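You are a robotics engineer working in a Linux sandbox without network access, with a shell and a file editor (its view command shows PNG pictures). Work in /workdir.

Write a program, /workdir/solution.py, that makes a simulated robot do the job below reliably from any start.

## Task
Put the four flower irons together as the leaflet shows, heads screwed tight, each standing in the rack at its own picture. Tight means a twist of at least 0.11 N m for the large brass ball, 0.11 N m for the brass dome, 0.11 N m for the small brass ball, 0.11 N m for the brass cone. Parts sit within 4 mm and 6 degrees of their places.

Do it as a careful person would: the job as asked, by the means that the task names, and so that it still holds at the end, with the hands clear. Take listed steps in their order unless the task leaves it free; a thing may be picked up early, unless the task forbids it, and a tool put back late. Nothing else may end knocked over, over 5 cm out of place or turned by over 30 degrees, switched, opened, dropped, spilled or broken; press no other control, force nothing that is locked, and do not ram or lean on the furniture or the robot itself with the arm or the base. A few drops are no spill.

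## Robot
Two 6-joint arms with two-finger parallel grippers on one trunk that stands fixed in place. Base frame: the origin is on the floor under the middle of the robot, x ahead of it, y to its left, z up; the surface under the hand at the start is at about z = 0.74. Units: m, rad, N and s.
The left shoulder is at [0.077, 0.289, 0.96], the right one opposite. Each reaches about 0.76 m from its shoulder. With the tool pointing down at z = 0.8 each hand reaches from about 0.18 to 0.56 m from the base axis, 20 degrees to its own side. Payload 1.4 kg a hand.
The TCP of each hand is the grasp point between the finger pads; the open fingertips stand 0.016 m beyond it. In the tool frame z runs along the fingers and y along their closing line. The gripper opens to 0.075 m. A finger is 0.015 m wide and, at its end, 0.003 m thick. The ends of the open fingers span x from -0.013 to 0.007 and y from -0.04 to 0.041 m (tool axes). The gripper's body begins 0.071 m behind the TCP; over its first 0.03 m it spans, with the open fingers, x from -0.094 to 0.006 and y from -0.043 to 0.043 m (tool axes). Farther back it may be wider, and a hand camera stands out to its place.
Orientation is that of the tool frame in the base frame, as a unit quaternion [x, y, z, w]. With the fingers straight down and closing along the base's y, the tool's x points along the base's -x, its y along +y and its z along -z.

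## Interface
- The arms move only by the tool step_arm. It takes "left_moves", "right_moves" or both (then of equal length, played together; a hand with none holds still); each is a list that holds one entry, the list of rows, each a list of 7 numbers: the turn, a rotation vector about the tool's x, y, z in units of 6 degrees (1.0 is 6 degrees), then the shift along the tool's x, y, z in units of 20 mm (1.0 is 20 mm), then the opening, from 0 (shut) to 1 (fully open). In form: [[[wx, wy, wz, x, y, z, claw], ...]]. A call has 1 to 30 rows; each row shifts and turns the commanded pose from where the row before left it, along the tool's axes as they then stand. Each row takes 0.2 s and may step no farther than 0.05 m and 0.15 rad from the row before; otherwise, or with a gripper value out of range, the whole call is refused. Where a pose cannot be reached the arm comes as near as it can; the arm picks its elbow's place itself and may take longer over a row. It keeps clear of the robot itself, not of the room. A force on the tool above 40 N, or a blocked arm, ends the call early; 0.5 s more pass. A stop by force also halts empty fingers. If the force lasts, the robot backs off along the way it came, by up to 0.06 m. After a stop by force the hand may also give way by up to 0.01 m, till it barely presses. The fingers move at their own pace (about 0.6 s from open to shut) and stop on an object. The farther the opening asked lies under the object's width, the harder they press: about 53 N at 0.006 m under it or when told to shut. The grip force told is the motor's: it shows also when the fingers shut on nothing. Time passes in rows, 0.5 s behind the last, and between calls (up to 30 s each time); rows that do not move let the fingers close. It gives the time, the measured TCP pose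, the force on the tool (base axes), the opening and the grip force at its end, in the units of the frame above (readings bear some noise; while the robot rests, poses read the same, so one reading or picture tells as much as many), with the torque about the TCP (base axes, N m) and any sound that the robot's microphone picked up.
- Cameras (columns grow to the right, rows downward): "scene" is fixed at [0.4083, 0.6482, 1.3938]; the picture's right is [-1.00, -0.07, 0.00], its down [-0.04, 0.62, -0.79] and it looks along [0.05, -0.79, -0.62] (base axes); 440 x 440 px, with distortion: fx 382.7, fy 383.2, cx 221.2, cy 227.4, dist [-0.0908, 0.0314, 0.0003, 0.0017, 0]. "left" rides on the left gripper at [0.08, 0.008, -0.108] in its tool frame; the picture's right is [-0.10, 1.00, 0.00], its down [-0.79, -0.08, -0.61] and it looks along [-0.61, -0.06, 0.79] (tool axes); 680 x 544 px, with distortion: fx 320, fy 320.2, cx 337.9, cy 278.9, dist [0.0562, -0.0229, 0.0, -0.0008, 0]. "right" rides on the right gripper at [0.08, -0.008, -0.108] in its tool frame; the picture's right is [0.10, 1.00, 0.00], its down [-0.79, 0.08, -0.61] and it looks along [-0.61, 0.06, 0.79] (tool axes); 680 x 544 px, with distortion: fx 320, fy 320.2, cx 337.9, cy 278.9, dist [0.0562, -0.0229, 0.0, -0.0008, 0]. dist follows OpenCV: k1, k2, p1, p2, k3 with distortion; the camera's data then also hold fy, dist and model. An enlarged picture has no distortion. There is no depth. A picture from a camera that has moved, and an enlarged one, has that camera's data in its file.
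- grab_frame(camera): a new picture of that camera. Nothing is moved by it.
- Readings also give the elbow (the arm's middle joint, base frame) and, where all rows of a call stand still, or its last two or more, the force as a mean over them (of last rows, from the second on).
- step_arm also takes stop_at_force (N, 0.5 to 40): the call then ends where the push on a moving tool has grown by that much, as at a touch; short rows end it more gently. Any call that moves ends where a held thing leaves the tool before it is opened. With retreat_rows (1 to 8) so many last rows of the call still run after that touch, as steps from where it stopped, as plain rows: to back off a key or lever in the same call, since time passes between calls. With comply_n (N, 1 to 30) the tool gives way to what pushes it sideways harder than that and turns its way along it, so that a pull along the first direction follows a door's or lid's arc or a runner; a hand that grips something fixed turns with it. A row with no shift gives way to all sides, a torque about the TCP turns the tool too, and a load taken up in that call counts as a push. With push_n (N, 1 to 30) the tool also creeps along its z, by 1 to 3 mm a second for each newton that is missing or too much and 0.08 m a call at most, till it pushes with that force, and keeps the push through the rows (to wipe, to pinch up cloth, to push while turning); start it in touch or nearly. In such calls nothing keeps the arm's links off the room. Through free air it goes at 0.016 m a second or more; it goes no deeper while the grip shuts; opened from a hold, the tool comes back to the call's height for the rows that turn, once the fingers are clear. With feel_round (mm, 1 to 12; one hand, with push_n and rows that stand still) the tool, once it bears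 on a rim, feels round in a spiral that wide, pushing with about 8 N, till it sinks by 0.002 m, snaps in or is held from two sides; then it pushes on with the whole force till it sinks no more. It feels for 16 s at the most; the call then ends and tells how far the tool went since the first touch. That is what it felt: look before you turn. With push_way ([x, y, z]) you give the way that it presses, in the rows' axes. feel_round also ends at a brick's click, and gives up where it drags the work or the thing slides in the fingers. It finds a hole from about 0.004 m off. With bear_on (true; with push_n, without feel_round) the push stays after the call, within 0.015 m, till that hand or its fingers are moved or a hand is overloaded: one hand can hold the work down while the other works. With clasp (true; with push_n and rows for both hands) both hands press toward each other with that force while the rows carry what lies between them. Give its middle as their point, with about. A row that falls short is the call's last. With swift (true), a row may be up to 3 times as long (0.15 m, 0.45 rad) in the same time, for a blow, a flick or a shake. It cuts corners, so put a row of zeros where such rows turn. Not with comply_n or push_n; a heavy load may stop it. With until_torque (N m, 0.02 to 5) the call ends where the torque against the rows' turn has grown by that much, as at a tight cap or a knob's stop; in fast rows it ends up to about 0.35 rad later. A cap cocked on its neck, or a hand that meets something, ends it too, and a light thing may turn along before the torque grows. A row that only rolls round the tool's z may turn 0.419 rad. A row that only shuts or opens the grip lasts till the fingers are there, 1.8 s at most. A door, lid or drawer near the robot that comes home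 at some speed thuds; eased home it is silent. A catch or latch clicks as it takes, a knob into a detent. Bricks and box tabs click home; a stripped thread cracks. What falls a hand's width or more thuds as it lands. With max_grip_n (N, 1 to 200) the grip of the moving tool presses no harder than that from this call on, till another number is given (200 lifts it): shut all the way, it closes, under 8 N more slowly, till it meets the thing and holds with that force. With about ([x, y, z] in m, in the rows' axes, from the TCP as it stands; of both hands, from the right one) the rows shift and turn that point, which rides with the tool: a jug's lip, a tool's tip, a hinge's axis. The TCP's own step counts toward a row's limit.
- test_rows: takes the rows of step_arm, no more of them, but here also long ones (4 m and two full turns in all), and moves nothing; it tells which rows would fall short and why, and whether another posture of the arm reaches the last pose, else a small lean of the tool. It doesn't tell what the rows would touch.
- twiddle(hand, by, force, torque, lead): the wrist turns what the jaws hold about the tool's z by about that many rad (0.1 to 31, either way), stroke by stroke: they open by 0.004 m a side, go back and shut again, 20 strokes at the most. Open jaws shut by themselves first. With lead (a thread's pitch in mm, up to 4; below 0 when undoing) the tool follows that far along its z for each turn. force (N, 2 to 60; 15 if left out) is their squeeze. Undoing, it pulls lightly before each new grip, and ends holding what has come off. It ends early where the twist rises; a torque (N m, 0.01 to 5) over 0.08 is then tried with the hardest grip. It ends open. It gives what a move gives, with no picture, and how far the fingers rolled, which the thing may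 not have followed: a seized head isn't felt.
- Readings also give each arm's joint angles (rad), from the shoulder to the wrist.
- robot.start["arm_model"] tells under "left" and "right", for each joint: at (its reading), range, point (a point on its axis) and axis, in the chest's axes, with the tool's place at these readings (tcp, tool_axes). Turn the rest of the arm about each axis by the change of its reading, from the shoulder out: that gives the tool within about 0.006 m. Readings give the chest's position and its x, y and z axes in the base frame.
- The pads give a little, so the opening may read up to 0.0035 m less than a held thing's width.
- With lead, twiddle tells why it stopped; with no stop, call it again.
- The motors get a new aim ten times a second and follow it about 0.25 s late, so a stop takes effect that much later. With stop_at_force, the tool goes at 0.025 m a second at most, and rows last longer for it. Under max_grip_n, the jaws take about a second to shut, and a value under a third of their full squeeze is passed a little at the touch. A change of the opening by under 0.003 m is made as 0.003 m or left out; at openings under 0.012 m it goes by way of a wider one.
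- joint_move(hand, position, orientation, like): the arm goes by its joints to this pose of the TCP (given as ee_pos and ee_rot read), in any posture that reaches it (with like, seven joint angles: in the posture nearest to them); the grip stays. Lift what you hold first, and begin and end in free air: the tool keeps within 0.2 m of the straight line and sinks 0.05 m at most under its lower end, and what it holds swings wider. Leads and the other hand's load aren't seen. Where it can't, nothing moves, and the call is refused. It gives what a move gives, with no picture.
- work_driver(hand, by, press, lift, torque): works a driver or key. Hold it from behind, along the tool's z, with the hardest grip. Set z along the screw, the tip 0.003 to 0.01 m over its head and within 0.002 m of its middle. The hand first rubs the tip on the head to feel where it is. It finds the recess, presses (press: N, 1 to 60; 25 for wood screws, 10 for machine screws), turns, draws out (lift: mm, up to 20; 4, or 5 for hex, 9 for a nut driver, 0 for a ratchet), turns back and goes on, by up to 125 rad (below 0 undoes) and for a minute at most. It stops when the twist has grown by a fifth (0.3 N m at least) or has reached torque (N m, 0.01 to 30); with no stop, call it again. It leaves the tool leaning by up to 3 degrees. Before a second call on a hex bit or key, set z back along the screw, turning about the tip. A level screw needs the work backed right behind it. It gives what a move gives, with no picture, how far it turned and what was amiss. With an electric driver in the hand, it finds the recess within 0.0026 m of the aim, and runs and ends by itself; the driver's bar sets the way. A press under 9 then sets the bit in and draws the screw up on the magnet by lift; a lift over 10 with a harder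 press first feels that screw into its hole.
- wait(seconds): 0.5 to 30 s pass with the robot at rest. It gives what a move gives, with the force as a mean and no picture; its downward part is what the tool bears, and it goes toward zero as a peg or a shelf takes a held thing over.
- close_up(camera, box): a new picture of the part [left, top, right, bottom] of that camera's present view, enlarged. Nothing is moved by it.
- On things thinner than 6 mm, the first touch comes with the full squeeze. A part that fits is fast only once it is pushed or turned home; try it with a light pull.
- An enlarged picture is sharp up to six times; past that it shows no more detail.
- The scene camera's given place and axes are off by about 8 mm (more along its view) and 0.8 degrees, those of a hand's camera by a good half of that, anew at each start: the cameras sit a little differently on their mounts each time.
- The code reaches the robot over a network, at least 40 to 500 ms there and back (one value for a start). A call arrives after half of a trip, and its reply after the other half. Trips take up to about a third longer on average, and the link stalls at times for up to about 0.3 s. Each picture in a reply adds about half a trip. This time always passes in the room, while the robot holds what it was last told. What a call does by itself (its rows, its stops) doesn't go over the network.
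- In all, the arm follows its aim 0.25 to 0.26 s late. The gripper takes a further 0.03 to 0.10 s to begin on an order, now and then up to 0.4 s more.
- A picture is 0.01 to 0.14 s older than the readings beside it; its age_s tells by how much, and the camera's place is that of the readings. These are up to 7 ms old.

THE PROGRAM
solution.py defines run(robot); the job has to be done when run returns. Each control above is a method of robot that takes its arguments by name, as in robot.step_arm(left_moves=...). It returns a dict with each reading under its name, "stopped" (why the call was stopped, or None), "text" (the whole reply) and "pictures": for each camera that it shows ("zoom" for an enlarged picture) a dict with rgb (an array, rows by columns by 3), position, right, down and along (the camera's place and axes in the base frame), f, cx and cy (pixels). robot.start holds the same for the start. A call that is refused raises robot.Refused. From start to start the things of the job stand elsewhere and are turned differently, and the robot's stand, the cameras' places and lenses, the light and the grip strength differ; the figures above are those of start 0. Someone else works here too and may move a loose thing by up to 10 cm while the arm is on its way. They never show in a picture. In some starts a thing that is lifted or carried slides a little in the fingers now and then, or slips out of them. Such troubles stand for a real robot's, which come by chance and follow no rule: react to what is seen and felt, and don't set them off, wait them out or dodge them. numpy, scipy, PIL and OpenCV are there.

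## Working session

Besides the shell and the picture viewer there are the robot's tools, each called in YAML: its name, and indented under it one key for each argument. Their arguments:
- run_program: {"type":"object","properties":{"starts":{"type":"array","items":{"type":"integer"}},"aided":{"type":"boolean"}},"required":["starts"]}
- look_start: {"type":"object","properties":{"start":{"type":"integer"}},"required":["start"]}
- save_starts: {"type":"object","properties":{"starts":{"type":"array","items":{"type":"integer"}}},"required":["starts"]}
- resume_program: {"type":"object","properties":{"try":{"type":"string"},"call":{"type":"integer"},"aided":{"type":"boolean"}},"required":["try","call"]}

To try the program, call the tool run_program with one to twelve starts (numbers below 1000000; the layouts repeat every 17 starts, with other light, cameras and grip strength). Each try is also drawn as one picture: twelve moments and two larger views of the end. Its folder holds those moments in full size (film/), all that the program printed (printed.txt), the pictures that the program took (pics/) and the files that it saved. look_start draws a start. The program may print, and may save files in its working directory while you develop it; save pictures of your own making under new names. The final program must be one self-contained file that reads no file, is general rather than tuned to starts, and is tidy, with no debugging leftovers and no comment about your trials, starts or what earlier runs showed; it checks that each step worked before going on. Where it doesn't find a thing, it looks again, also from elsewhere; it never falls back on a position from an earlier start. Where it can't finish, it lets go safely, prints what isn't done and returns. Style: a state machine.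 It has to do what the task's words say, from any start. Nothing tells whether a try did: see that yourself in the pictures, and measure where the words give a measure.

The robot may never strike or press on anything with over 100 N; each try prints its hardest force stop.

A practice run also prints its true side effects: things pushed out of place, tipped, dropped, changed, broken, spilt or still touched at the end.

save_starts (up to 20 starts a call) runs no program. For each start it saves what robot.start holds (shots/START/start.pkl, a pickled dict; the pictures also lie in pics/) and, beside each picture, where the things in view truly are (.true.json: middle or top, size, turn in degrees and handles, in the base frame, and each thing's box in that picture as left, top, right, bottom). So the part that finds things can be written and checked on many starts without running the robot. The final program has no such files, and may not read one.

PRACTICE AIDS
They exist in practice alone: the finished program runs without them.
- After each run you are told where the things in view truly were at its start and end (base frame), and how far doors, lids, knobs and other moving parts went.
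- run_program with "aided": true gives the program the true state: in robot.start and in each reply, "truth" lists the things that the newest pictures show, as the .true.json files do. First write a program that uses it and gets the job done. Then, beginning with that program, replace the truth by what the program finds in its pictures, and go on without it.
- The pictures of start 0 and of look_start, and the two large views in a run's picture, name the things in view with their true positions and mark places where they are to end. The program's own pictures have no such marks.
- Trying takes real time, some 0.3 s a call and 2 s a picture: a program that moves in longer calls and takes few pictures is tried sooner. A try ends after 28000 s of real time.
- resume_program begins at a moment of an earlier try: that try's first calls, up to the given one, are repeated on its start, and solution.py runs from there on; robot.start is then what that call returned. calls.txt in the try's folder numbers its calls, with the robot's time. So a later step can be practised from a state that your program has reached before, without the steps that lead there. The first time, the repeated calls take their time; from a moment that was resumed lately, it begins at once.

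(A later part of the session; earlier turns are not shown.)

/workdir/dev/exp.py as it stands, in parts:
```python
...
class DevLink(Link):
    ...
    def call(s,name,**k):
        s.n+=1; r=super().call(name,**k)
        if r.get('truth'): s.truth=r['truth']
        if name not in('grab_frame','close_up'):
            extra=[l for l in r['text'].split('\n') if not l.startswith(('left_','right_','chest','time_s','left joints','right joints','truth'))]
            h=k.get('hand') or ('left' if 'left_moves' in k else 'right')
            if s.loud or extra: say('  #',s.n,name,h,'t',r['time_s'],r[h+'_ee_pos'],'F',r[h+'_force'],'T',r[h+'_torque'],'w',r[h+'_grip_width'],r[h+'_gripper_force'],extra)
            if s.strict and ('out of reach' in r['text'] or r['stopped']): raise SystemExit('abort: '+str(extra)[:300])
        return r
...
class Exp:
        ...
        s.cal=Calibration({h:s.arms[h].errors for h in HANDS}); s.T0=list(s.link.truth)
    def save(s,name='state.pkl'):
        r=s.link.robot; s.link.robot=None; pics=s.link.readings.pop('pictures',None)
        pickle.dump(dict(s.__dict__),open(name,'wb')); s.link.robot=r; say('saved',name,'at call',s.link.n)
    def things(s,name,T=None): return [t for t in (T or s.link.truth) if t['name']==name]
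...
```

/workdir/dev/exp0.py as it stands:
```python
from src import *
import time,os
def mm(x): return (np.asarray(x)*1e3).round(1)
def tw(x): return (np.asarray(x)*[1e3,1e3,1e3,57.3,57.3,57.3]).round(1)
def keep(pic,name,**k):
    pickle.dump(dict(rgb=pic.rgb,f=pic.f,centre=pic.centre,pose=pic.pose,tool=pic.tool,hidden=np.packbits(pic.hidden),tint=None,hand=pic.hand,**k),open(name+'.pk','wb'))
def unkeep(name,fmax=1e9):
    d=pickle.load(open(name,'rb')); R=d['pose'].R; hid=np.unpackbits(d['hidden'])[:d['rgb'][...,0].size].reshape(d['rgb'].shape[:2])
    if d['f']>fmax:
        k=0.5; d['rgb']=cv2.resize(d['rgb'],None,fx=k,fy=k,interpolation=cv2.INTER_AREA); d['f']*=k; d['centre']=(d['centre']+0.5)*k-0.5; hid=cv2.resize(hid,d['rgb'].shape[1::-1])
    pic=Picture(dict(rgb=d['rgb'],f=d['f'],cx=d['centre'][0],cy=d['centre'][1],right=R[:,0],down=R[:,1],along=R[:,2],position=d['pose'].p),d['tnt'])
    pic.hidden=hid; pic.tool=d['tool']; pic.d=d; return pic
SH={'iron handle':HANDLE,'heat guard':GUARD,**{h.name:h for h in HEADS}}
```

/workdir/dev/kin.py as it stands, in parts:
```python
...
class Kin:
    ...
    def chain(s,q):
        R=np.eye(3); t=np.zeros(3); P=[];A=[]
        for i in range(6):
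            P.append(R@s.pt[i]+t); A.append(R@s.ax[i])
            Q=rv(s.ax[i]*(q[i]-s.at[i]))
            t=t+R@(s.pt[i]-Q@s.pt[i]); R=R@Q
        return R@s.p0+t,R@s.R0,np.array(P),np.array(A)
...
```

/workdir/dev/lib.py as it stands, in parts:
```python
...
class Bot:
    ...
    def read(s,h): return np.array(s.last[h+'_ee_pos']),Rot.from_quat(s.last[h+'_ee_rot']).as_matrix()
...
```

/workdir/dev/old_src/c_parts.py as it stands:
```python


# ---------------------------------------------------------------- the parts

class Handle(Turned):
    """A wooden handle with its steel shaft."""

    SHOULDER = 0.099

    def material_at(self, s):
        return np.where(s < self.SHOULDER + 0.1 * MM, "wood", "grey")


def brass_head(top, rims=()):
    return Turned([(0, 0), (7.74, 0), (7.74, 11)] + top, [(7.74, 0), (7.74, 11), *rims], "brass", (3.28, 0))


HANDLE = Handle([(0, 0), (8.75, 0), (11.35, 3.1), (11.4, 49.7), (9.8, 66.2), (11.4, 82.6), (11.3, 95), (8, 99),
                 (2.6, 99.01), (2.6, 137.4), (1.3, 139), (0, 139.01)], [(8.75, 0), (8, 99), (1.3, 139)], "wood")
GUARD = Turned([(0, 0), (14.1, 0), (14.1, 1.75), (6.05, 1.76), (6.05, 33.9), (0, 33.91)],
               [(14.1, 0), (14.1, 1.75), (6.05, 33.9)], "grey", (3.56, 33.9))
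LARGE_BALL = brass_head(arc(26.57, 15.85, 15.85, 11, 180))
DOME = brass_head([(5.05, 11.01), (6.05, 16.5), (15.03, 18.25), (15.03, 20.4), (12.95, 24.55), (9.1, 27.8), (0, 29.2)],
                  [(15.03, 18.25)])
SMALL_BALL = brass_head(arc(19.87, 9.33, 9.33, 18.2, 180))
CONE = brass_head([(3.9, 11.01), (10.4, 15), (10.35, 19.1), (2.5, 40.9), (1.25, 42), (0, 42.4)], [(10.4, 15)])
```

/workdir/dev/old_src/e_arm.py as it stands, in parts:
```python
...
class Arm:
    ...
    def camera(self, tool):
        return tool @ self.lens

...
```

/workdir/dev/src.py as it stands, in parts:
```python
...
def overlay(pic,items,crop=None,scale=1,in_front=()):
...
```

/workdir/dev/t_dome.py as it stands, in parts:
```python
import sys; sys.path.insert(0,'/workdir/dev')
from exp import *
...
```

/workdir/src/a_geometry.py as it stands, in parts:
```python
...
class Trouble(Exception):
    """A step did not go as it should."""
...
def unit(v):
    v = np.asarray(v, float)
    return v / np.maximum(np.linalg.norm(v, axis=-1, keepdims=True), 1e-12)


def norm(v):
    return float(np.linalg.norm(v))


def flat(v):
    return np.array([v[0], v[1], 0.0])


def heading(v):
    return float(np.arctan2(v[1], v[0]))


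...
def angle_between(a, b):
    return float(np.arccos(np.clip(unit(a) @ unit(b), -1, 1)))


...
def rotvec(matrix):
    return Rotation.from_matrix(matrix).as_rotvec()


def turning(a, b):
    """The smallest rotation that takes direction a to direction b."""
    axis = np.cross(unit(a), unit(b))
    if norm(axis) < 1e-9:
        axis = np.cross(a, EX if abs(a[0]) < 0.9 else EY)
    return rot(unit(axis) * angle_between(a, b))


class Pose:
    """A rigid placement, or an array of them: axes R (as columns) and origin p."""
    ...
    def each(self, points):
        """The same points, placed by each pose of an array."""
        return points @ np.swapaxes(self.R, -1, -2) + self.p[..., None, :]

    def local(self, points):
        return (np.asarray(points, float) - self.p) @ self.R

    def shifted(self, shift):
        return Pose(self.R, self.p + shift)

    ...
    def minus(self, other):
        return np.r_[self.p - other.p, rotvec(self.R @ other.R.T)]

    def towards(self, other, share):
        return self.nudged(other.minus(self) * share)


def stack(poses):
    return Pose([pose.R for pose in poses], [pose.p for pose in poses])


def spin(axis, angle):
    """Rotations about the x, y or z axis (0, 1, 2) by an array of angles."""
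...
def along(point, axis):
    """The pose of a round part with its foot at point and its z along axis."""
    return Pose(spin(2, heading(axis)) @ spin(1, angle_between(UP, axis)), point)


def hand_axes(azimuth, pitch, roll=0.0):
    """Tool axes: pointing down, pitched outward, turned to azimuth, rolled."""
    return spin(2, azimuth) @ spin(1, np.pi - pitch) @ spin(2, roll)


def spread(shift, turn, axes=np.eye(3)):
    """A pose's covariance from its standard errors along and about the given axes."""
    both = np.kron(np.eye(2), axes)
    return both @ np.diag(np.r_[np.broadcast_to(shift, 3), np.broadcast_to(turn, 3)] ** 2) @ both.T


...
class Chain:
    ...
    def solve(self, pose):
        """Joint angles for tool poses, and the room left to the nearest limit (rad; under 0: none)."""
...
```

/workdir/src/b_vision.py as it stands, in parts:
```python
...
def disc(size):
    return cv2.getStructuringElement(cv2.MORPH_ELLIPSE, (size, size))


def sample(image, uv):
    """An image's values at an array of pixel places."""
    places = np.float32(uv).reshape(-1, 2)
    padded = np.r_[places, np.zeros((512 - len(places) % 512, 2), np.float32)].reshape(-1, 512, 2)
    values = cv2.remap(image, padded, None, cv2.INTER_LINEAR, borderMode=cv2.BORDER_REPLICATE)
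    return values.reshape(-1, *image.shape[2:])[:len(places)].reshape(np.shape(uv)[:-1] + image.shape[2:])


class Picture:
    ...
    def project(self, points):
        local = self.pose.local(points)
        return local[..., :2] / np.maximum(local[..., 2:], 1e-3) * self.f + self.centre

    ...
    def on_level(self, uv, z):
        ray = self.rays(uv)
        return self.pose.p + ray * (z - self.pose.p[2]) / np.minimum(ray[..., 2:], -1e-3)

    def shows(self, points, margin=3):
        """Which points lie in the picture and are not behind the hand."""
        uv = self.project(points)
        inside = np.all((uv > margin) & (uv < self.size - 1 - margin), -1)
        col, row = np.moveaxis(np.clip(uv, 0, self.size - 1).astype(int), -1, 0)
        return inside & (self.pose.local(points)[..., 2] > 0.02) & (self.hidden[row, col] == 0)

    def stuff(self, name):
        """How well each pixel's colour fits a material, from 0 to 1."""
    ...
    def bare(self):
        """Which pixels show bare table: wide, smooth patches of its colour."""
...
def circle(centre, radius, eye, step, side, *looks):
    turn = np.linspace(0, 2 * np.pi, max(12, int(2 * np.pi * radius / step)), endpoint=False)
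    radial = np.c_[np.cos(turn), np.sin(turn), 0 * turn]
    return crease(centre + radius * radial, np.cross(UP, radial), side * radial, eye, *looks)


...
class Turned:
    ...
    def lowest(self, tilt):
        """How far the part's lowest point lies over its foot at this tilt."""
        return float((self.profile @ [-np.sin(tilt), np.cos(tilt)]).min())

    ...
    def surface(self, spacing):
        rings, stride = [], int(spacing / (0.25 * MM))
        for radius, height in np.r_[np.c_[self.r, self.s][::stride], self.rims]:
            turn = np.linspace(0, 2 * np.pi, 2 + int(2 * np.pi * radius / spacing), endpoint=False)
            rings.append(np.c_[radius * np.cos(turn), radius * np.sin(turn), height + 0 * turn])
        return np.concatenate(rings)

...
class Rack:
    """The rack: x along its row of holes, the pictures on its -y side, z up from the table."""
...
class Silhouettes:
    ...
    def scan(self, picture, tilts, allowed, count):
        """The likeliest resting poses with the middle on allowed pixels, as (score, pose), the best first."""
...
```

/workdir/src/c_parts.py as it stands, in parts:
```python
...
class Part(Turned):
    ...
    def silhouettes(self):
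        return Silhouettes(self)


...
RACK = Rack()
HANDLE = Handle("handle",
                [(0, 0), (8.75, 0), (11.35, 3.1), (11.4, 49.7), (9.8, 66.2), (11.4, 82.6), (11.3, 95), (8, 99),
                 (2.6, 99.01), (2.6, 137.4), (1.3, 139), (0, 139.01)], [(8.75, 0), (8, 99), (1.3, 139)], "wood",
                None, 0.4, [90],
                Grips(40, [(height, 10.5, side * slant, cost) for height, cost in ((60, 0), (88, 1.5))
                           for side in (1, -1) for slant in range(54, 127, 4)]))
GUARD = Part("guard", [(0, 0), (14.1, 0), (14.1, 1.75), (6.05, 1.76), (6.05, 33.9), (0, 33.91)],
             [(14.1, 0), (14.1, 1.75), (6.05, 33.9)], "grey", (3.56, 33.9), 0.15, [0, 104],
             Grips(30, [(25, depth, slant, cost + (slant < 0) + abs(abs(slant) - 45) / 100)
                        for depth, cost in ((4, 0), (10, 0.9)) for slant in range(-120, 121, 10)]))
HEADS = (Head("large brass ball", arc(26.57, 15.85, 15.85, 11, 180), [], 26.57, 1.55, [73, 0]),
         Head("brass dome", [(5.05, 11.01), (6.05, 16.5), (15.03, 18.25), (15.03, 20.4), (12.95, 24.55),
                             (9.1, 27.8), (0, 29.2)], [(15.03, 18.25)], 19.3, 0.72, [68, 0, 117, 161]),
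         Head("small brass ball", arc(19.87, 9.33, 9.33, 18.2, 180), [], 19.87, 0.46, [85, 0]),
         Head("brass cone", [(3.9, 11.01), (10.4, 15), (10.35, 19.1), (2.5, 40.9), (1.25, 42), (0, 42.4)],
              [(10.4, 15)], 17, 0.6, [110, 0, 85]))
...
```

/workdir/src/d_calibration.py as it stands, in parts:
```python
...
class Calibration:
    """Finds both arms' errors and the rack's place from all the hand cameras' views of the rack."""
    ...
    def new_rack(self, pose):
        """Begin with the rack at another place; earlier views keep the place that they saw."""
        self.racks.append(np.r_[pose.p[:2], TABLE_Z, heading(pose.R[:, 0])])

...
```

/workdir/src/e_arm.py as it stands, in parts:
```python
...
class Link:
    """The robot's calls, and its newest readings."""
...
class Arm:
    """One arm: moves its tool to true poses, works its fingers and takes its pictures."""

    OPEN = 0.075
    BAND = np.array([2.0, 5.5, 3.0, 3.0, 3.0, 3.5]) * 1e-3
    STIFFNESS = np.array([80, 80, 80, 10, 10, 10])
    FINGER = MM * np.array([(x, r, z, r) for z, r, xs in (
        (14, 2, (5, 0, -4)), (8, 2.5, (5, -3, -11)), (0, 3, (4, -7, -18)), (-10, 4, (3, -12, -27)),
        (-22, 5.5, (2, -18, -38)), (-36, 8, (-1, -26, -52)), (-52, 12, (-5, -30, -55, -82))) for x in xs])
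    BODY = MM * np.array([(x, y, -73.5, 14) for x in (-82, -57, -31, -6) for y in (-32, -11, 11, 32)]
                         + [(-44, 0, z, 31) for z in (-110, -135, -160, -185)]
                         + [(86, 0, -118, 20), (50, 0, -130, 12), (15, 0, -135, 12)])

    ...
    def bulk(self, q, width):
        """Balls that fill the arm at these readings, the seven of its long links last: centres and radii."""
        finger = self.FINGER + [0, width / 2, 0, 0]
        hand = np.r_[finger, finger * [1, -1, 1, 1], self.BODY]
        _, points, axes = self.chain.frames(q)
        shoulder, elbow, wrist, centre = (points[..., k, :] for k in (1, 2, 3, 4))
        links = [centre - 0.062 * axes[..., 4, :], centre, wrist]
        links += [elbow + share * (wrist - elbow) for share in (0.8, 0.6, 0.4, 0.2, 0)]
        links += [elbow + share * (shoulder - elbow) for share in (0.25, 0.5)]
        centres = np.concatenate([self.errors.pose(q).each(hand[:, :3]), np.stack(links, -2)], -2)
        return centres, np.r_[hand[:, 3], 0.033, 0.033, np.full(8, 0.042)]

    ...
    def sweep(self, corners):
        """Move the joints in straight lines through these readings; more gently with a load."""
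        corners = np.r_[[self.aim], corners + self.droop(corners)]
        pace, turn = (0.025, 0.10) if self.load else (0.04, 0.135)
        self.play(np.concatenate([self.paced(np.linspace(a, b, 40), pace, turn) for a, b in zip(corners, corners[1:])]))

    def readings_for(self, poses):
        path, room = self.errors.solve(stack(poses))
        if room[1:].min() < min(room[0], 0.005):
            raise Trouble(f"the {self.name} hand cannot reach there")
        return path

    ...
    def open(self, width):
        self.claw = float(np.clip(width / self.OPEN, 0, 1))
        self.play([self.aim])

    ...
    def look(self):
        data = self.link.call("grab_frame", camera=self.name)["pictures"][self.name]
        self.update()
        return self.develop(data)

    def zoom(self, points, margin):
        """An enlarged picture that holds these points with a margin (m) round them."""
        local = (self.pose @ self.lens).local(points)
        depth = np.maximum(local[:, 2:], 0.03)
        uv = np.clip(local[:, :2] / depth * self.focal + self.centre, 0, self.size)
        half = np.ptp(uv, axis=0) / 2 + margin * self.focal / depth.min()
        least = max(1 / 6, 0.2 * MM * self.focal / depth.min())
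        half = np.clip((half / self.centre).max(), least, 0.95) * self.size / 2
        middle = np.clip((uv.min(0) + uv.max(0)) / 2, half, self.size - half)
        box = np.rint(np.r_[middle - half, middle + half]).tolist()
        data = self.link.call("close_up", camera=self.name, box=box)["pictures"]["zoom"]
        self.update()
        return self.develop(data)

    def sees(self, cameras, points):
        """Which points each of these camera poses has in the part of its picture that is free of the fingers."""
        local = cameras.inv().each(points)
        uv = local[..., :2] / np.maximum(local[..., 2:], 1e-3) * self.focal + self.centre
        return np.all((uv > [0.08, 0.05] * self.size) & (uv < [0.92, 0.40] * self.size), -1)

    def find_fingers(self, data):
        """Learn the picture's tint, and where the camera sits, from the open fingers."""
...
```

View /workdir/m1.png

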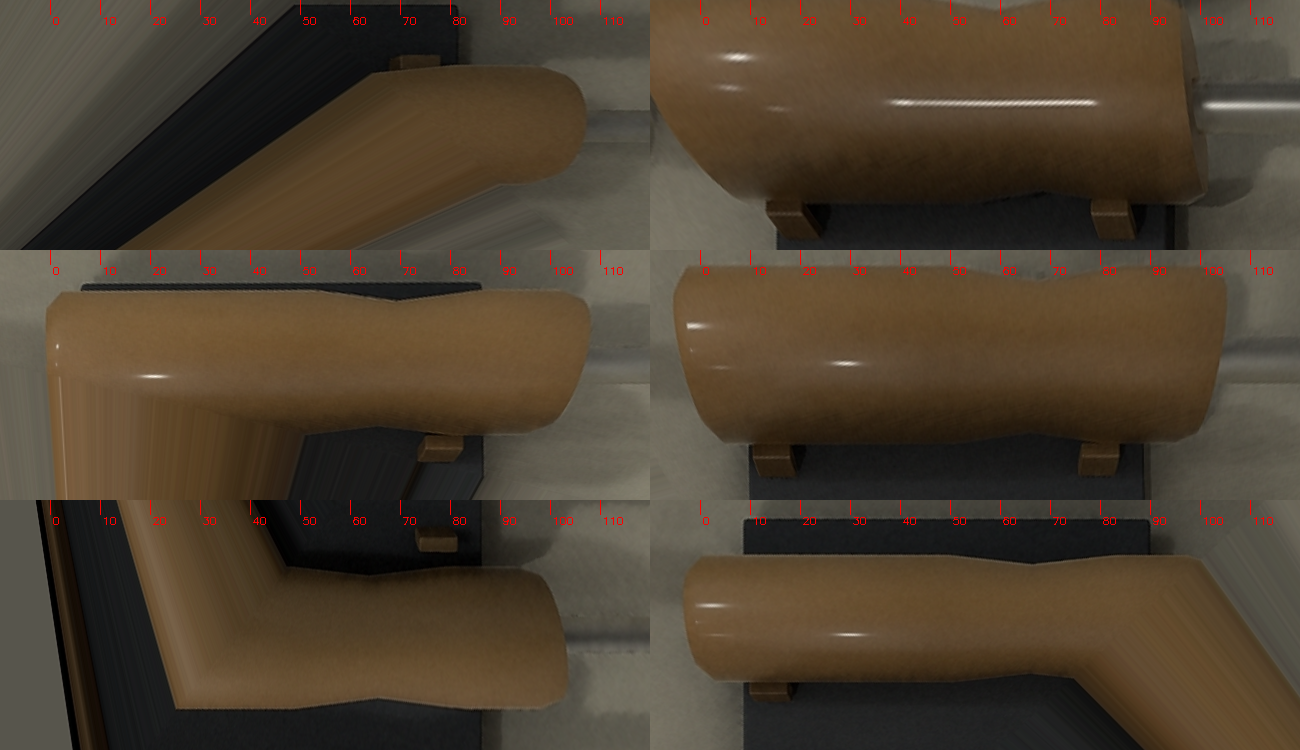

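```bash
cd /workdir && sed -i 's/((60, 0), (88, 1.5))/((60, 0), (91, 2))/' src/c_parts.py && python3 - <<'E'
f='src/e_arm.py'; s=open(f).read()
s=s.replace('"""Balls that fill the arm at these readings, the seven of its long links last: centres and radii."""','"""Centres and radii of balls that fill the arm at these readings, those of the long links last."""')
s=s.replace('''    OPEN = 0.075
''','''    OPEN, LINK_BALLS = 0.075, 8
''').replace('np.full(8, 0.042)','np.full(self.LINK_BALLS, 0.042)')
open(f,'w').write(s)
E
cat > src/f_space.py <<'E'


# ---------------------------------------------------------------- the room that the arms have

class Thing:
    """A thing of the job: what bears it (the table, another thing or an arm) and how it lies there."""

    def __init__(self, shape, pose):
        self.shape, self.bearer, self.offset, self.riders = shape, None, pose, []

    @property
    def pose(self):
        return self.bearer.pose @ self.offset if self.bearer else self.offset

    @property
    def ends(self):
        return self.pose.at([[0, 0, 0], [0, 0, self.shape.length]])

    @property
    def middle(self):
        return self.pose.at(self.shape.middle)

    def put(self, bearer, pose):
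        if self.bearer:
            self.bearer.riders.remove(self)
        if bearer:
            bearer.riders.append(self)
        self.bearer, self.offset = bearer, bearer.pose.inv() @ pose if bearer else pose

    def family(self):
        return [self] + [thing for rider in self.riders for thing in rider.family()]


class Balls:
    """An arm as balls, for what it hides and what it is in the way of."""

    TURN = np.arange(40) * np.pi * (3 - 5 ** 0.5)
    SPHERE = np.c_[np.sqrt(1 - np.linspace(-1, 1, 40) ** 2)[:, None] * np.c_[np.cos(TURN), np.sin(TURN)],
                   np.linspace(-1, 1, 40)]

    def __init__(self, arm):
        self.centres, self.radii = arm.bulk(arm.q, arm.width)

    @property
    def skin(self):
        return (self.centres[:, None] + self.radii[:, None, None] * self.SPHERE).reshape(-1, 3)

    def covers(self, points, eye):
        way, offset = unit(points - eye), self.centres - eye
        depth = way @ offset.T
        before = (depth > 0) & (depth < np.linalg.norm(points - eye, axis=1)[:, None])
        return (before & ((offset ** 2).sum(1) - depth ** 2 < (self.radii + 2.5 * MM) ** 2)).any(1)


class Table:
    """Where the table has been seen bare. The rest of it counts as boards or, at the back, as leaning leaflets."""

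    CELL, BOARD, SLOPE, TALLEST = 0.005, 0.009, 1.5, 0.3

    def __init__(self):
        x, y = np.meshgrid(np.arange(0.15, 1.0, self.CELL), np.arange(-0.8, 0.8, self.CELL), indexing="ij")
        self.cells = np.dstack([x, y, TABLE_Z + 0 * x])
        self.bare = np.zeros(x.shape, bool)

    def index(self, points):
        place = np.rint((points[..., :2] - self.cells[0, 0, :2]) / self.CELL).astype(int)
        return tuple(np.moveaxis(np.clip(place, 0, np.array(self.bare.shape) - 1), -1, 0))

    def learn(self, picture):
        way = self.cells - picture.pose.p
        steep = (np.linalg.norm(way, axis=2) < 0.6) & (unit(way)[..., 2] < -0.55)
        self.bare |= steep & picture.shows(self.cells) & (sample(picture.bare(), picture.project(self.cells)) > 0.9)

    def under(self, thing, margin):
        mask = np.zeros(self.bare.shape, np.uint8)
        mask[self.index(thing.pose.at(thing.shape.skin))] = 1
        return cv2.dilate(mask, disc(1 + 2 * round(margin / self.CELL))) > 0

    def heights(self, rack):
        taken = cv2.morphologyEx((~self.bare).astype(np.uint8), cv2.MORPH_OPEN, disc(4))
        behind = self.cells[..., 0] > (rack.pose.p[0] + 0.05 if rack else 0.6)
        if rack:
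            behind &= ~self.under(rack, 0.01)
        tall = cv2.morphologyEx(taken * behind, cv2.MORPH_OPEN, disc(15)) > 0
        rows = np.arange(len(tall))[:, None]
        run = (rows - np.maximum.accumulate(np.where(tall, -1, rows))) * self.CELL
        return np.maximum(taken * self.BOARD, np.minimum(self.SLOPE * run, self.TALLEST))


class Space:
    """What an arm has to keep clear of: the table and what lies on it, the other arm and the robot's trunk."""

    FAR, TRUNK, SHOULDER = 0.05, np.array([0.18, 0.43, 0.89]), (0.08, 1.05)

    def __init__(self, bench, arm, without=()):
        self.arm, self.table = arm, bench.table
        self.heights = bench.table.heights(bench.rack)
        clutter = (bench.table.cells + UP * self.heights[..., None])[self.heights > 0]
        carried = arm.load.family() if arm.load else []
        skins = [thing.pose.at(thing.shape.skin) for thing in bench.things if thing not in [*without, *carried]]
        self.tree = cKDTree(np.concatenate([clutter, Balls(bench.other(arm)).skin, *skins]))
        self.bases = np.array([one.chain.base for one in bench.arms])
        self.cargo = np.concatenate([np.zeros((0, 3))] + [
            arm.pose.local(thing.pose.at(thing.shape.surface(8 * MM))) for thing in carried])

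    def gaps(self, points):
        nearest = self.tree.query(points, distance_upper_bound=2 * self.FAR)[0]
        return np.minimum(nearest, points[..., 2] - TABLE_Z - self.heights[self.table.index(points)])

    def trunk_gaps(self, points):
        box = np.c_[points[..., 0].ravel(), np.abs(points[..., 1]).ravel(), points[..., 2].ravel()] - self.TRUNK
        gaps = (np.linalg.norm(np.maximum(box, 0), axis=1) + np.minimum(box.max(1), 0)).reshape(points.shape[:-1])
        for base in self.bases:
            out = np.linalg.norm(points[..., :2] - base[:2], axis=-1) - self.SHOULDER[0]
            gaps = np.minimum(gaps, np.maximum(out, points[..., 2] - self.SHOULDER[1]))
        return gaps

    def clearance(self, q, width, loaded=False):
        """The least gap at each of these readings, less an allowance that grows away from the fingertips."""
        centres, radii = self.arm.bulk(q, width)
        tools, hand = self.arm.errors.pose(q), slice(0, -Arm.LINK_BALLS)
        radii = radii + np.clip(0.05 * (np.linalg.norm(centres - tools.p[:, None], axis=-1) - 0.025), 0, 0.008)
        gaps = [self.gaps(centres) - radii, self.trunk_gaps(centres[:, hand]) - radii[:, hand]]
        if loaded:
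            gaps.append(self.gaps(tools.each(self.cargo)) - 1 * MM)
        return np.minimum(np.concatenate(gaps, 1).min(1), self.FAR)


class Route:
    """Finds a clear way for an arm, in straight lines of its joints; a load stays low, and a stack upright."""

    MARGIN = 0.018
    REACH = np.array([0.4, 0.4, 0.35, 0.25, 0.15, 0.1])

    def __init__(self, space, goal, postures):
        self.space, self.arm = space, space.arm
        ends = np.array([self.arm.q, goal])
        self.tools, self.end_gaps = self.arm.errors.pose(ends), self.gaps(ends)
        q, room = self.arm.errors.solve(stack([*self.detours(), *postures]))
        q = q[room > 0.06]
        self.nodes = np.r_[ends, q[self.fits(q)]]

    def gaps(self, q):
        return self.space.clearance(q, self.arm.width, loaded=True)

    def detours(self):
        start, goal = self.tools[0], self.tools[1]
        for tool in (start, goal):
            inward = unit(flat(self.arm.chain.base - tool.p))
            for way in (UP, -tool.axis, inward, unit(UP + inward), unit(inward - 0.5 * UP), unit(UP - tool.axis)):
                yield from (tool.shifted(way * far) for far in (0.04, 0.09, 0.15))
        for share in (0.25, 0.5, 0.75):
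            for shift in (0 * UP, 0.04 * UP, 0.1 * UP, -0.08 * EX, 0.05 * UP - 0.08 * EX):
                yield start.towards(goal, share).shifted(shift)

    def fits(self, q):
        tools = self.arm.errors.pose(q)
        away = np.linalg.norm(tools.p[:, None] - self.tools.p, axis=2)
        good = self.gaps(q) > np.minimum((self.end_gaps - 2 * MM + 0.12 * away).min(1), self.MARGIN)
        load = self.arm.load
        if load and load.riders:
            upright = min(np.cos(20 * DEG), (self.tools.R @ load.offset.axis)[:, 2].min() - 0.03)
            good &= (tools.R @ load.offset.axis)[:, 2] > upright
        return good

    def corners(self):
        """The readings to pass through, or None if there is no way."""
        lengths = np.linalg.norm((self.nodes[:, None] - self.nodes) * self.REACH, axis=2)
        costs = lengths + 0.03
        if self.arm.load:
            excess = np.maximum(self.arm.errors.pose(self.nodes).p[:, 2] - self.tools.p[:, 2].mean(), 0)
            costs += 2 * (excess[:, None] + excess)
        clear = set()
        for _ in range(400):
            before, way = dijkstra(costs, indices=0, return_predecessors=True)[1], [1]
            if before[1] < 0:
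                return None
            while way[0]:
                way.insert(0, before[way[0]])
            for a, b in zip(way, way[1:]):
                steps = 3 + int(lengths[a, b] / 0.01)
                if (a, b) not in clear and not self.fits(np.linspace(self.nodes[a], self.nodes[b], steps)[1:-1]).all():
                    costs[a, b] = costs[b, a] = np.inf
                    break
                clear.add((a, b))
            else:
                return self.nodes[way[1:]]
        return None


class Bench:
    """The arms and all that is known of the table; moves an arm about clear of it all."""

    def __init__(self, robot):
        link = Link(robot)
        self.arms = [Arm(link, name) for name in HANDS]
        self.calibration = Calibration({arm.name: arm.errors for arm in self.arms})
        self.table, self.rack, self.things = Table(), None, []
        self.random = np.random.default_rng(1)

    def other(self, arm):
        return self.arms[1 - self.arms.index(arm)]

    def all_of(self, shape):
        return [thing for thing in self.things if thing.shape is shape]

    def forget(self, thing):
        self.things = [other for other in self.things if other not in thing.family()]
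        thing.put(None, thing.pose)

    def postures(self, arm, count):
        """Random tool poses over the table that face more or less away from the shoulder."""
        p = self.random.uniform([0.2, -0.46, 0.8], [0.68, 0.46, 1.15], (count, 3))
        azimuth = np.arctan2(*(p - arm.chain.base).T[1::-1]) + self.random.normal(0, 0.6, count)
        return Pose(hand_axes(azimuth, self.random.uniform(-35 * DEG, 85 * DEG, count),
                              self.random.normal(0, 0.6, count)), p)

    def travel(self, arm, tool):
        """Take the tool to a pose in free air."""
        corners = Route(Space(self, arm), arm.readings_for([arm.pose, tool])[1], self.postures(arm, 150)).corners()
        if corners is None:
            raise Trouble(f"the {arm.name} hand finds no clear way")
        arm.sweep(corners)

    def park(self, arm):
        home = Pose(hand_axes(10 * DEG * arm.side, 0), [0.29, 0.36 * arm.side, 0.99])
        if norm(arm.pose.p - home.p) > 0.03:
            self.travel(arm, home)

    def go_look(self, arm, worth, points=(), despite=()):
        """Take a camera to the best view, by worth(cameras), that shows these points unhidden."""
        tools = self.postures(arm, 60000 if len(points) else 5000)
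        for point in points:
            tools = tools[arm.sees(tools @ arm.lens, point[None])[:, 0]]
        q, room = arm.errors.solve(tools)
        tools, q = tools[room > 0.12], q[room > 0.12]
        merit = worth(tools @ arm.lens) - 0.2 * np.linalg.norm((q - arm.q) * Route.REACH, axis=1)
        order, space = np.argsort(-merit)[:400], Space(self, arm)
        order = order[space.clearance(q[order], arm.width) > 0.04]
        for index in order:
            eye = (tools[index] @ arm.lens).p
            if len(points) and any(shape.covers(pose.local(points), pose.local(eye)).any()
                                   for shape, pose in self.screens(arm, eye, np.mean(points, 0), despite)):
                continue
            corners = Route(space, q[index], self.postures(arm, 100)).corners()
            if corners is not None:
                return arm.sweep(corners)
        raise Trouble(f"the {arm.name} camera finds no view")

    def screens(self, arm, eye, point, despite):
        """The shapes, with their poses, that may hide things near a point from an arm's camera."""
        way = unit(point - eye)
        near = [thing for thing in self.things if thing not in despite
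                and norm(np.cross(thing.middle - eye, way)) < 0.08 + max(thing.shape.radius, thing.shape.middle[2])]
        return [(thing.shape, thing.pose) for thing in near] + [(Balls(self.other(arm)), Pose())]
E
cat > src/g_finding.py <<'E'


# ---------------------------------------------------------------- finding things

class Finder:
    """Finds the rack and the parts in the hand cameras' pictures."""

    WANTED = {HANDLE: 4, GUARD: 4, **dict.fromkeys(HEADS, 1)}
    AREA = np.array([[0.2, -0.56], [0.78, 0.5]])
    SURE, FAIR = 0.62, 0.45

    def __init__(self, bench):
        self.bench = bench
        x, y = np.meshgrid(*(np.arange(low + 0.02, high, 0.04) for low, high in self.AREA.T))
        self.spots = np.c_[x.ravel(), y.ravel(), np.full(x.size, TABLE_Z)]

    def sight(self, arm, picture, shape, guess, doubt, thing=None, tries=1500):
        """Fit a shape whose pose is known to within a doubt, allowing for what may hide it."""
        middle = guess.at(shape.middle)
        if not thing or thing not in (arm.load.family() if arm.load else ()):
            doubt = doubt + self.bench.calibration.doubt(picture, middle)
        return fit(shape, guess, doubt, [picture], self.bench.screens(arm, picture.pose.p, middle, [thing]), tries)

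    def see(self, arm, picture, thing, doubt):
        return self.sight(arm, picture, thing.shape, thing.pose, doubt, thing)

    def survey_view(self, arm, want, distance):
        """Look down on the most wanted part of the table, and lower the want of what is now seen."""

        def quality(cameras):
            way = self.spots - cameras.p[..., None, :]
            near = np.clip((distance - np.linalg.norm(way, axis=-1)) / 0.12 + 1, 0, 1)
            return arm.sees(cameras, self.spots) * near * np.clip((-unit(way)[..., 2] - 0.55) / 0.3, 0, 1)

        self.bench.go_look(arm, lambda cameras: quality(cameras) @ want / 5)
        want *= 1 - 0.8 * quality(arm.pose @ arm.lens)
        return arm.look()

    def busier_arm(self, want):
        """The arm on whose side more is left to see; the other one gets out of the picture."""
        arm = max(self.bench.arms, key=lambda one: np.sort(want[one.side * self.spots[:, 1] > 0])[-40:].sum()
                  * (1.6 if abs(one.pose.p[1]) < 0.33 else 1))
        self.bench.park(self.bench.other(arm))
        return arm

    def rack_in(self, arm, picture):
        """The best fit of the rack to a picture's long patches of wood, if there is a good one."""
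        wood = cv2.morphologyEx(np.uint8(picture.stuff("wood") > 0.5), cv2.MORPH_OPEN, disc(5)) * (picture.hidden == 0)
        count, labels = cv2.connectedComponents(wood)
        fits = []
        for label in range(1, count):
            patch = picture.on_level(np.argwhere(labels == label)[:, ::-1], TABLE_Z + Rack.TOP)
            corners = cv2.boxPoints(cv2.minAreaRect(np.float32(patch[:, :2])))
            side = max(np.diff(corners, axis=0), key=norm)
            if 0.18 < norm(side) < 0.42:
                pose = Pose(spin(2, heading(side)), np.r_[corners.mean(0), TABLE_Z])
                for doubt in (spread(15 * MM, 2.5 * DEG), spread(6 * MM, 1.5 * DEG)):
                    found = fit(RACK, pose, doubt, [picture], tries=4000)
                    pose = found.pose
                fits.append(found)
        return max((found for found in fits if found.support > 0.6 and found.seen > 0.75),
                   key=lambda found: found.support, default=None)

    def find_rack(self):
        """Search the table for the rack; gives its level pose."""
        want = np.exp(-0.5 * (((self.spots[:, :2] - [0.55, 0]) / [0.09, 0.25]) ** 2).sum(1))
        for _ in range(12):
            arm = self.busier_arm(want)
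            found = self.rack_in(arm, self.survey_view(arm, want, 0.5))
            if found:
                return Pose(spin(2, heading(found.pose.R[:, 0])), flat(found.pose.p) + UP * TABLE_Z)
        raise Trouble("the rack is not to be found")

    def calibrate(self, arm, views=9):
        """Look at the rack from many postures. Tells how far the long face at its -y seemed the pictured one."""
        bench, earlier, votes = self.bench, [], []
        rack, calibration = bench.rack, bench.calibration

        def worth(cameras):
            way = rack.middle - cameras.p
            q = arm.errors.solve(cameras @ arm.lens.inv())[0]
            new = np.min([np.linalg.norm(q - before, axis=1) for before in earlier or [q]], axis=0)
            near = np.minimum(0.42 - np.linalg.norm(way, axis=1), 0) + np.minimum(-0.4 - unit(way)[:, 2], 0)
            return np.minimum(new, 1.3) + 20 * near + bench.random.uniform(0, 0.2, len(q))

        for _ in range(2 * views):
            bench.go_look(arm, worth, rack.pose.at([[-0.11, 0, Rack.TOP], [0.11, 0, Rack.TOP]]), [rack])
            picture = arm.look()
            loose = spread(10 * MM, 1.5 * DEG) * (len(earlier) < 3)
            found = self.sight(arm, picture, RACK, rack.pose, loose, rack, 4000)
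            if found.support > 0.68 and found.seen > 0.5:
                calibration.add(picture, found)
                rack.put(None, calibration.rack())
                earlier.append(arm.q)
                votes.append(self.pictured_side(picture, found.pose))
            if len(earlier) == views:
                return sum(votes)
        raise Trouble(f"the {arm.name} camera sees too little of the rack")

    @staticmethod
    def pictured_side(picture, rack):
        """Above 0 if the rack's -y face shows the white strip or its +y face bare wood, below 0 if the reverse."""
        side = np.sign(rack.local(picture.pose.p)[1])
        face = rack.at(np.c_[np.linspace(-0.12, 0.12, 60), np.full(60, side * Rack.HALF[1]), np.full(60, 0.026)])
        face = face[picture.shows(face) & (unit(picture.pose.p - face) @ rack.R[:, 1] * side > 0.3)]
        return side * (sample(picture.stuff("wood"), picture.project(face)) - 0.5).sum()

    def missing(self):
        return [shape for shape, count in self.WANTED.items() if len(self.bench.all_of(shape)) < count]

    def open_pixels(self, picture, material, despite=None):
        """Where the middle of a part that is not yet known may lie in a picture."""
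        rows, cols = np.indices(picture.hidden.shape)
        places = picture.on_level(np.dstack([cols, rows]), TABLE_Z + 0.015)
        mask = np.all((places[..., :2] > self.AREA[0] - 0.03) & (places[..., :2] < self.AREA[1]), -1)
        mask &= (np.linalg.norm(places - picture.pose.p, axis=2) < 0.55) & (picture.hidden == 0)
        mask = np.uint8(mask & (picture.bare() == 0 if material == "grey" else picture.stuff(material) > 0.3))
        for thing in self.bench.things:
            skin = thing.pose.at(thing.shape.skin)
            if thing is not despite and picture.shows(skin).any() and picture.pose.local(skin)[:, 2].min() > 0.02:
                cv2.fillConvexPoly(mask, cv2.convexHull(np.int32(picture.project(skin))), 0)
        return mask

    def candidates(self, picture, shapes, mask, count):
        """Likely (score, shape, pose) of these kinds of part, the best first."""
        if mask.sum() < 25:
            return []
        return sorted(((score, shape, pose) for shape in shapes
                       for score, pose in shape.silhouettes.scan(picture, shape.rests, mask, count)),
                      key=lambda candidate: -candidate[0])

    def on_table(self, arm, picture, shape, guess, slack, thing=None):
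        """Fit a part that rests on the table or on a board, from a guess that may be off by this slack."""
        middle, tilt = guess.at(shape.middle), angle_between(guess.axis, UP)
        ray, level = unit(middle - picture.pose.p), spin(2, heading(guess.axis))
        lean = 8 * DEG if shape in HEADS else 1.5 * DEG
        doubt = spread([slack, slack, 0.5 * MM], [lean, lean, 8 * DEG * np.sin(tilt)], level)
        doubt[:3, :3] += np.outer(ray, ray) * (5 * MM) ** 2
        return self.sight(arm, picture, shape, guess, doubt, thing, 2500)

    def identify(self, arm, shapes, place, thing=None):
        """Take a close look at a place; gives (fit, shape) for the kind of part that best fits there."""
        length = max(shape.length for shape in shapes)
        picture = arm.zoom(place[None], 0.6 * length + 0.012)
        mask = np.zeros(picture.hidden.shape, np.uint8)
        cv2.circle(mask, np.int32(picture.project(place)), int(0.016 * picture.f / norm(place - picture.pose.p)), 1, -1)
        mask &= self.open_pixels(picture, shapes[0].material, thing)
        best = [candidate for shape in shapes for candidate in self.candidates(picture, [shape], mask, 2)[:2]]
        fits = [(self.on_table(arm, picture, shape, pose, 2 * MM, thing), shape)
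                for score, shape, pose in best if score > 0.7 * max(candidate[0] for candidate in best)]
        return max((pair for pair in fits if pair[0].seen > 0.7), key=lambda pair: pair[0].support, default=(None, None))

    def grounded(self, shape, pose, eye):
        """A pose moved along the sight line toward resting on the table or a board; None if it is far from both."""
        height = pose.p[2] + shape.lowest(angle_between(pose.axis, UP)) - TABLE_Z
        if not -0.008 < height < 0.018:
            return None
        ray = unit(pose.at(shape.middle) - eye)
        level = 0 if height < 0.0035 else 0.0065 if shape is HANDLE else 0.008
        return along(pose.p + 0.6 * (level - height) * ray / min(ray[2], -0.5), pose.axis)

    def note(self, thing, pose):
        thing.put(None, pose)
        if pose.p[2] + thing.shape.lowest(angle_between(pose.axis, UP)) < TABLE_Z + 0.0035:
            self.bench.table.bare |= self.bench.table.under(thing, 0.005)

    def harvest(self, arm, picture, least):
        """Enter the missing parts that a picture shows, each borne out by a close look."""
        bench = self.bench
        for kinds in ([HANDLE], HEADS, [GUARD]):
            shapes, tried = [shape for shape in kinds if shape in self.missing()], []
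            mask = self.open_pixels(picture, kinds[0].material) if shapes else np.zeros(1)
            for score, shape, pose in self.candidates(picture, shapes, mask, 6):
                place = pose.at(shape.middle)
                near = [*tried, *(thing.middle for thing in bench.things)]
                if score < 0.45 or len(tried) > 6 or not set(kinds) & set(self.missing()):
                    break
                if min(norm(place - other) for other in near) < 0.014:
                    continue
                tried.append(place)
                found, shape = self.identify(arm, kinds, place)
                pose = found and self.grounded(shape, found.pose, picture.pose.p)
                if pose and found.support > least and shape in self.missing():
                    bench.things.append(Thing(shape, pose))
                    self.note(bench.things[-1], pose)

    def survey(self, around=None):
        """Search till no part is missing: near a place first or, with none given, all over the table."""
        want = np.where((self.spots[:, 0] < 0.72) & (np.abs(self.spots[:, 1] + 0.04) < 0.44), 1.0, 0.2)
        if around is not None:
            want = 0.05 * want + 5 * np.exp(-0.5 * (np.linalg.norm((self.spots - around)[:, :2], axis=1) / 0.09) ** 2)
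        for view in range(26):
            if not self.missing() and (around is not None or want.mean() < 0.2):
                break
            want *= 1 / min(want.max(), 1)
            arm = self.busier_arm(want)
            picture = self.survey_view(arm, want, 0.36)
            self.bench.table.learn(picture)
            self.harvest(arm, picture, self.SURE if view < 14 else self.FAIR)
        for arm in self.bench.arms:
            self.bench.park(arm)
E
cat > dev/harness.py <<'E'
"""dev harness: runs the src program with logging patched in"""
import sys; sys.path.insert(0,'/workdir/dev')
import src
from exp0 import *
import traceback
LOG=[None]; T0=time.time(); ST={'n':0,'truth':None,'t':0,'pic':0,'job':None,'ov':0}
def say(*a):
    if LOG[0] is None: LOG[0]=open('log.txt','w')
    print('%4d %6.1f'%(ST['n'],ST['t']),*a,file=LOG[0],flush=True)
def wrap_method(cls,name):
    def deco(f):
        old=getattr(cls,name)
        def new(self,*a,**k): return f(old,self,*a,**k)
        setattr(cls,name,new); return f
    return deco
@wrap_method(Link,'call')
def _(old,s,name,**k):
    r=old(s,name,**k); ST['n']+=1; ST['t']=r.get('time_s',ST['t'])
    if r.get('truth'):
        ST['truth']=r['truth']
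    if name not in('grab_frame','close_up'):
        extra=[l for l in r['text'].split('\n') if not l.startswith(('left_','right_','chest','time_s','left joints','right joints','truth'))]
        if extra: say('  #',name,[x[:200] for x in extra])
    return r
def small(im,w=340): return cv2.resize(im,(w,int(w*im.shape[0]/im.shape[1])),interpolation=cv2.INTER_AREA)
@wrap_method(Arm,'develop')
def _(old,s,data):
    p=old(s,data); p.n=ST['n']; p.tnt=s.tint
    if ST.get('keep'): pickle.dump(dict(jpg=cv2.imencode('.png',p.rgb)[1],f=p.f,centre=p.centre,pose=p.pose,tool=p.tool,hidden=np.packbits(p.hidden),hand=p.hand,tnt=s.tint,joints=p.joints,swing=p.swing,truth=ST['truth']),open('p%04d.pk'%p.n,'wb'))
    return p
@wrap_method(Finder,'sight')
def _(old,s,arm,picture,shape,guess,doubt,thing=None,tries=1500):
    F=old(s,arm,picture,shape,guess,doubt,thing,tries); ST['ov']+=1
    mid=lambda P:P@Pose(p=shape.middle)
    d=mid(F.pose).minus(mid(guess)); d[3:]=rotvec(turning(guess.axis,F.pose.axis)) if shape is not RACK else d[3:]
    say('    fit#%d %s %s sup %.2f seen %.2f'%(ST['ov'],arm.name[0],shape.name,F.support,F.seen),tw(d))
    if ST.get('overlays',True):
        im=overlay(picture,[(shape,F.pose)],in_front=s.bench.screens(arm,picture.pose.p,guess.at(shape.middle),[thing]))
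        cv2.putText(im,'%d %s %.2f'%(ST['ov'],shape.name,F.support),(5,530),0,0.8,(0,255,255),2)
        cv2.imwrite('f%04d.jpg'%ST['ov'],im,[cv2.IMWRITE_JPEG_QUALITY,85])
    return F
def describe(t):
    P=t.pose; return '%s mid %s tilt %.0f head %.0f'%(t.shape.name,mm(t.middle),angle_between(P.axis,UP)/DEG,heading(P.axis)/DEG)
def save_state(obj,name):
    link=(obj.bench if hasattr(obj,'bench') else obj).arms[0].link; r=link.robot; link.robot=None; link.readings.pop('pictures',None)
    pickle.dump((obj,dict(n=ST['n'],ov=ST['ov'])),open(name,'wb')); link.robot=r
E
cat > solution.py <<'E'
import sys; sys.path.insert(0,'/workdir/dev')
from harness import *
def run(robot):
    ST['keep']=True
    b=Bench(robot); f=Finder(b)
    try:
        for a in b.arms: say(a.name,'fingers',a.find_fingers(robot.start['pictures'][a.name]))
        P=f.find_rack(); say('rack',mm(P.p),heading(P.R[:,0])/DEG)
        b.rack=Thing(RACK,P); b.things.append(b.rack); b.calibration.new_rack(P); b.calibration.solve(); v=0
        for a in b.arms:
            b.park(b.other(a)); x=f.calibrate(a); v+=x; say('votes',x)
        if v<0: b.rack.put(None,b.rack.pose@Pose(spin(2,np.pi)))
        say('rack',mm(b.rack.pose.p),heading(b.rack.pose.R[:,0])/DEG,'real',time.time()-T0)
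        f.survey()
        for t in b.things: say(describe(t))
        say('missing',[s.name for s in f.missing()],'real',time.time()-T0)
    except Exception: say(traceback.format_exc())
    save_state(f,'state.pkl')
E
python3 -c "
import sys; sys.path.insert(0,'dev')
from harness import *
t=time.time()
for s in (HANDLE,GUARD,*HEADS): s.silhouettes; print(len(s.skin),len(s.surface(0.008)))
print(len(RACK.skin),time.time()-t)"
```

```text
1012 174
397 84
518 92
416 87
278 57
362 78
5688 0.30929136276245117
```

run_program:
  starts: [0]
  aided: true

```text
start 0: the program ran to its end; ended at 207 s after 100 calls; force stops 0; side effects: none; picture: runs/024_start0/film.png
truly, at the start (base frame, m): iron rack middle [0.597, -0.013, 0.764], turned -89.0 degrees; iron handle middle [0.459, 0.218, 0.757], turned -102.0 degrees; heat guard middle [0.338, -0.24, 0.757], turned 10.0 degrees; iron handle middle [0.448, 0.164, 0.757], turned -102.0 degrees; heat guard middle [0.622, -0.266, 0.757], turned -33.0 degrees; iron handle middle [0.438, 0.113, 0.757], turned -102.0 degrees; heat guard middle [0.601, -0.37, 0.757], turned 88.0 degrees; iron handle middle [0.427, 0.059, 0.757], turned -102.0 degrees; heat guard middle [0.493, -0.368, 0.757], turned 124.0 degrees; large brass ball middle [0.434, -0.181, 0.762], turned 20.0 degrees; brass dome middle [0.505, -0.037, 0.755], turned 98.0 degrees; small brass ball middle [0.349, -0.168, 0.749], turned 114.0 degrees; brass cone middle [0.4, -0.013, 0.749], turned -152.0 degrees; peg board middle [0.435, -0.178, 0.748], turned -84.0 degrees; handle rest middle [0.422, 0.143, 0.745], turned -102.0 degrees; stem sleeve middle [0.364, 0.35, 0.759], turned -90.0 degrees
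truly, at the end (base frame, m): iron rack middle [0.597, -0.013, 0.764], turned -89.0 degrees; iron handle middle [0.459, 0.218, 0.757], turned -102.0 degrees; heat guard middle [0.338, -0.24, 0.757], turned 10.0 degrees; iron handle middle [0.448, 0.164, 0.757], turned -102.0 degrees; heat guard middle [0.622, -0.266, 0.757], turned -33.0 degrees; iron handle middle [0.438, 0.113, 0.757], turned -102.0 degrees; heat guard middle [0.601, -0.37, 0.757], turned 88.0 degrees; iron handle middle [0.427, 0.059, 0.757], turned -102.0 degrees; heat guard middle [0.493, -0.368, 0.757], turned 124.0 degrees; large brass ball middle [0.434, -0.181, 0.762], turned 20.0 degrees; brass dome middle [0.505, -0.037, 0.755], turned 98.0 degrees; small brass ball middle [0.349, -0.168, 0.749], turned 114.0 degrees; brass cone middle [0.4, -0.013, 0.749], turned -152.0 degrees; stem sleeve middle [0.364, 0.35, 0.759], turned -90.0 degrees; flower heart middle [0.364, 0.4, 0.756], turned -90.0 degrees; small parts board middle [0.364, 0.475, 0.747], turned -90.0 degrees
```

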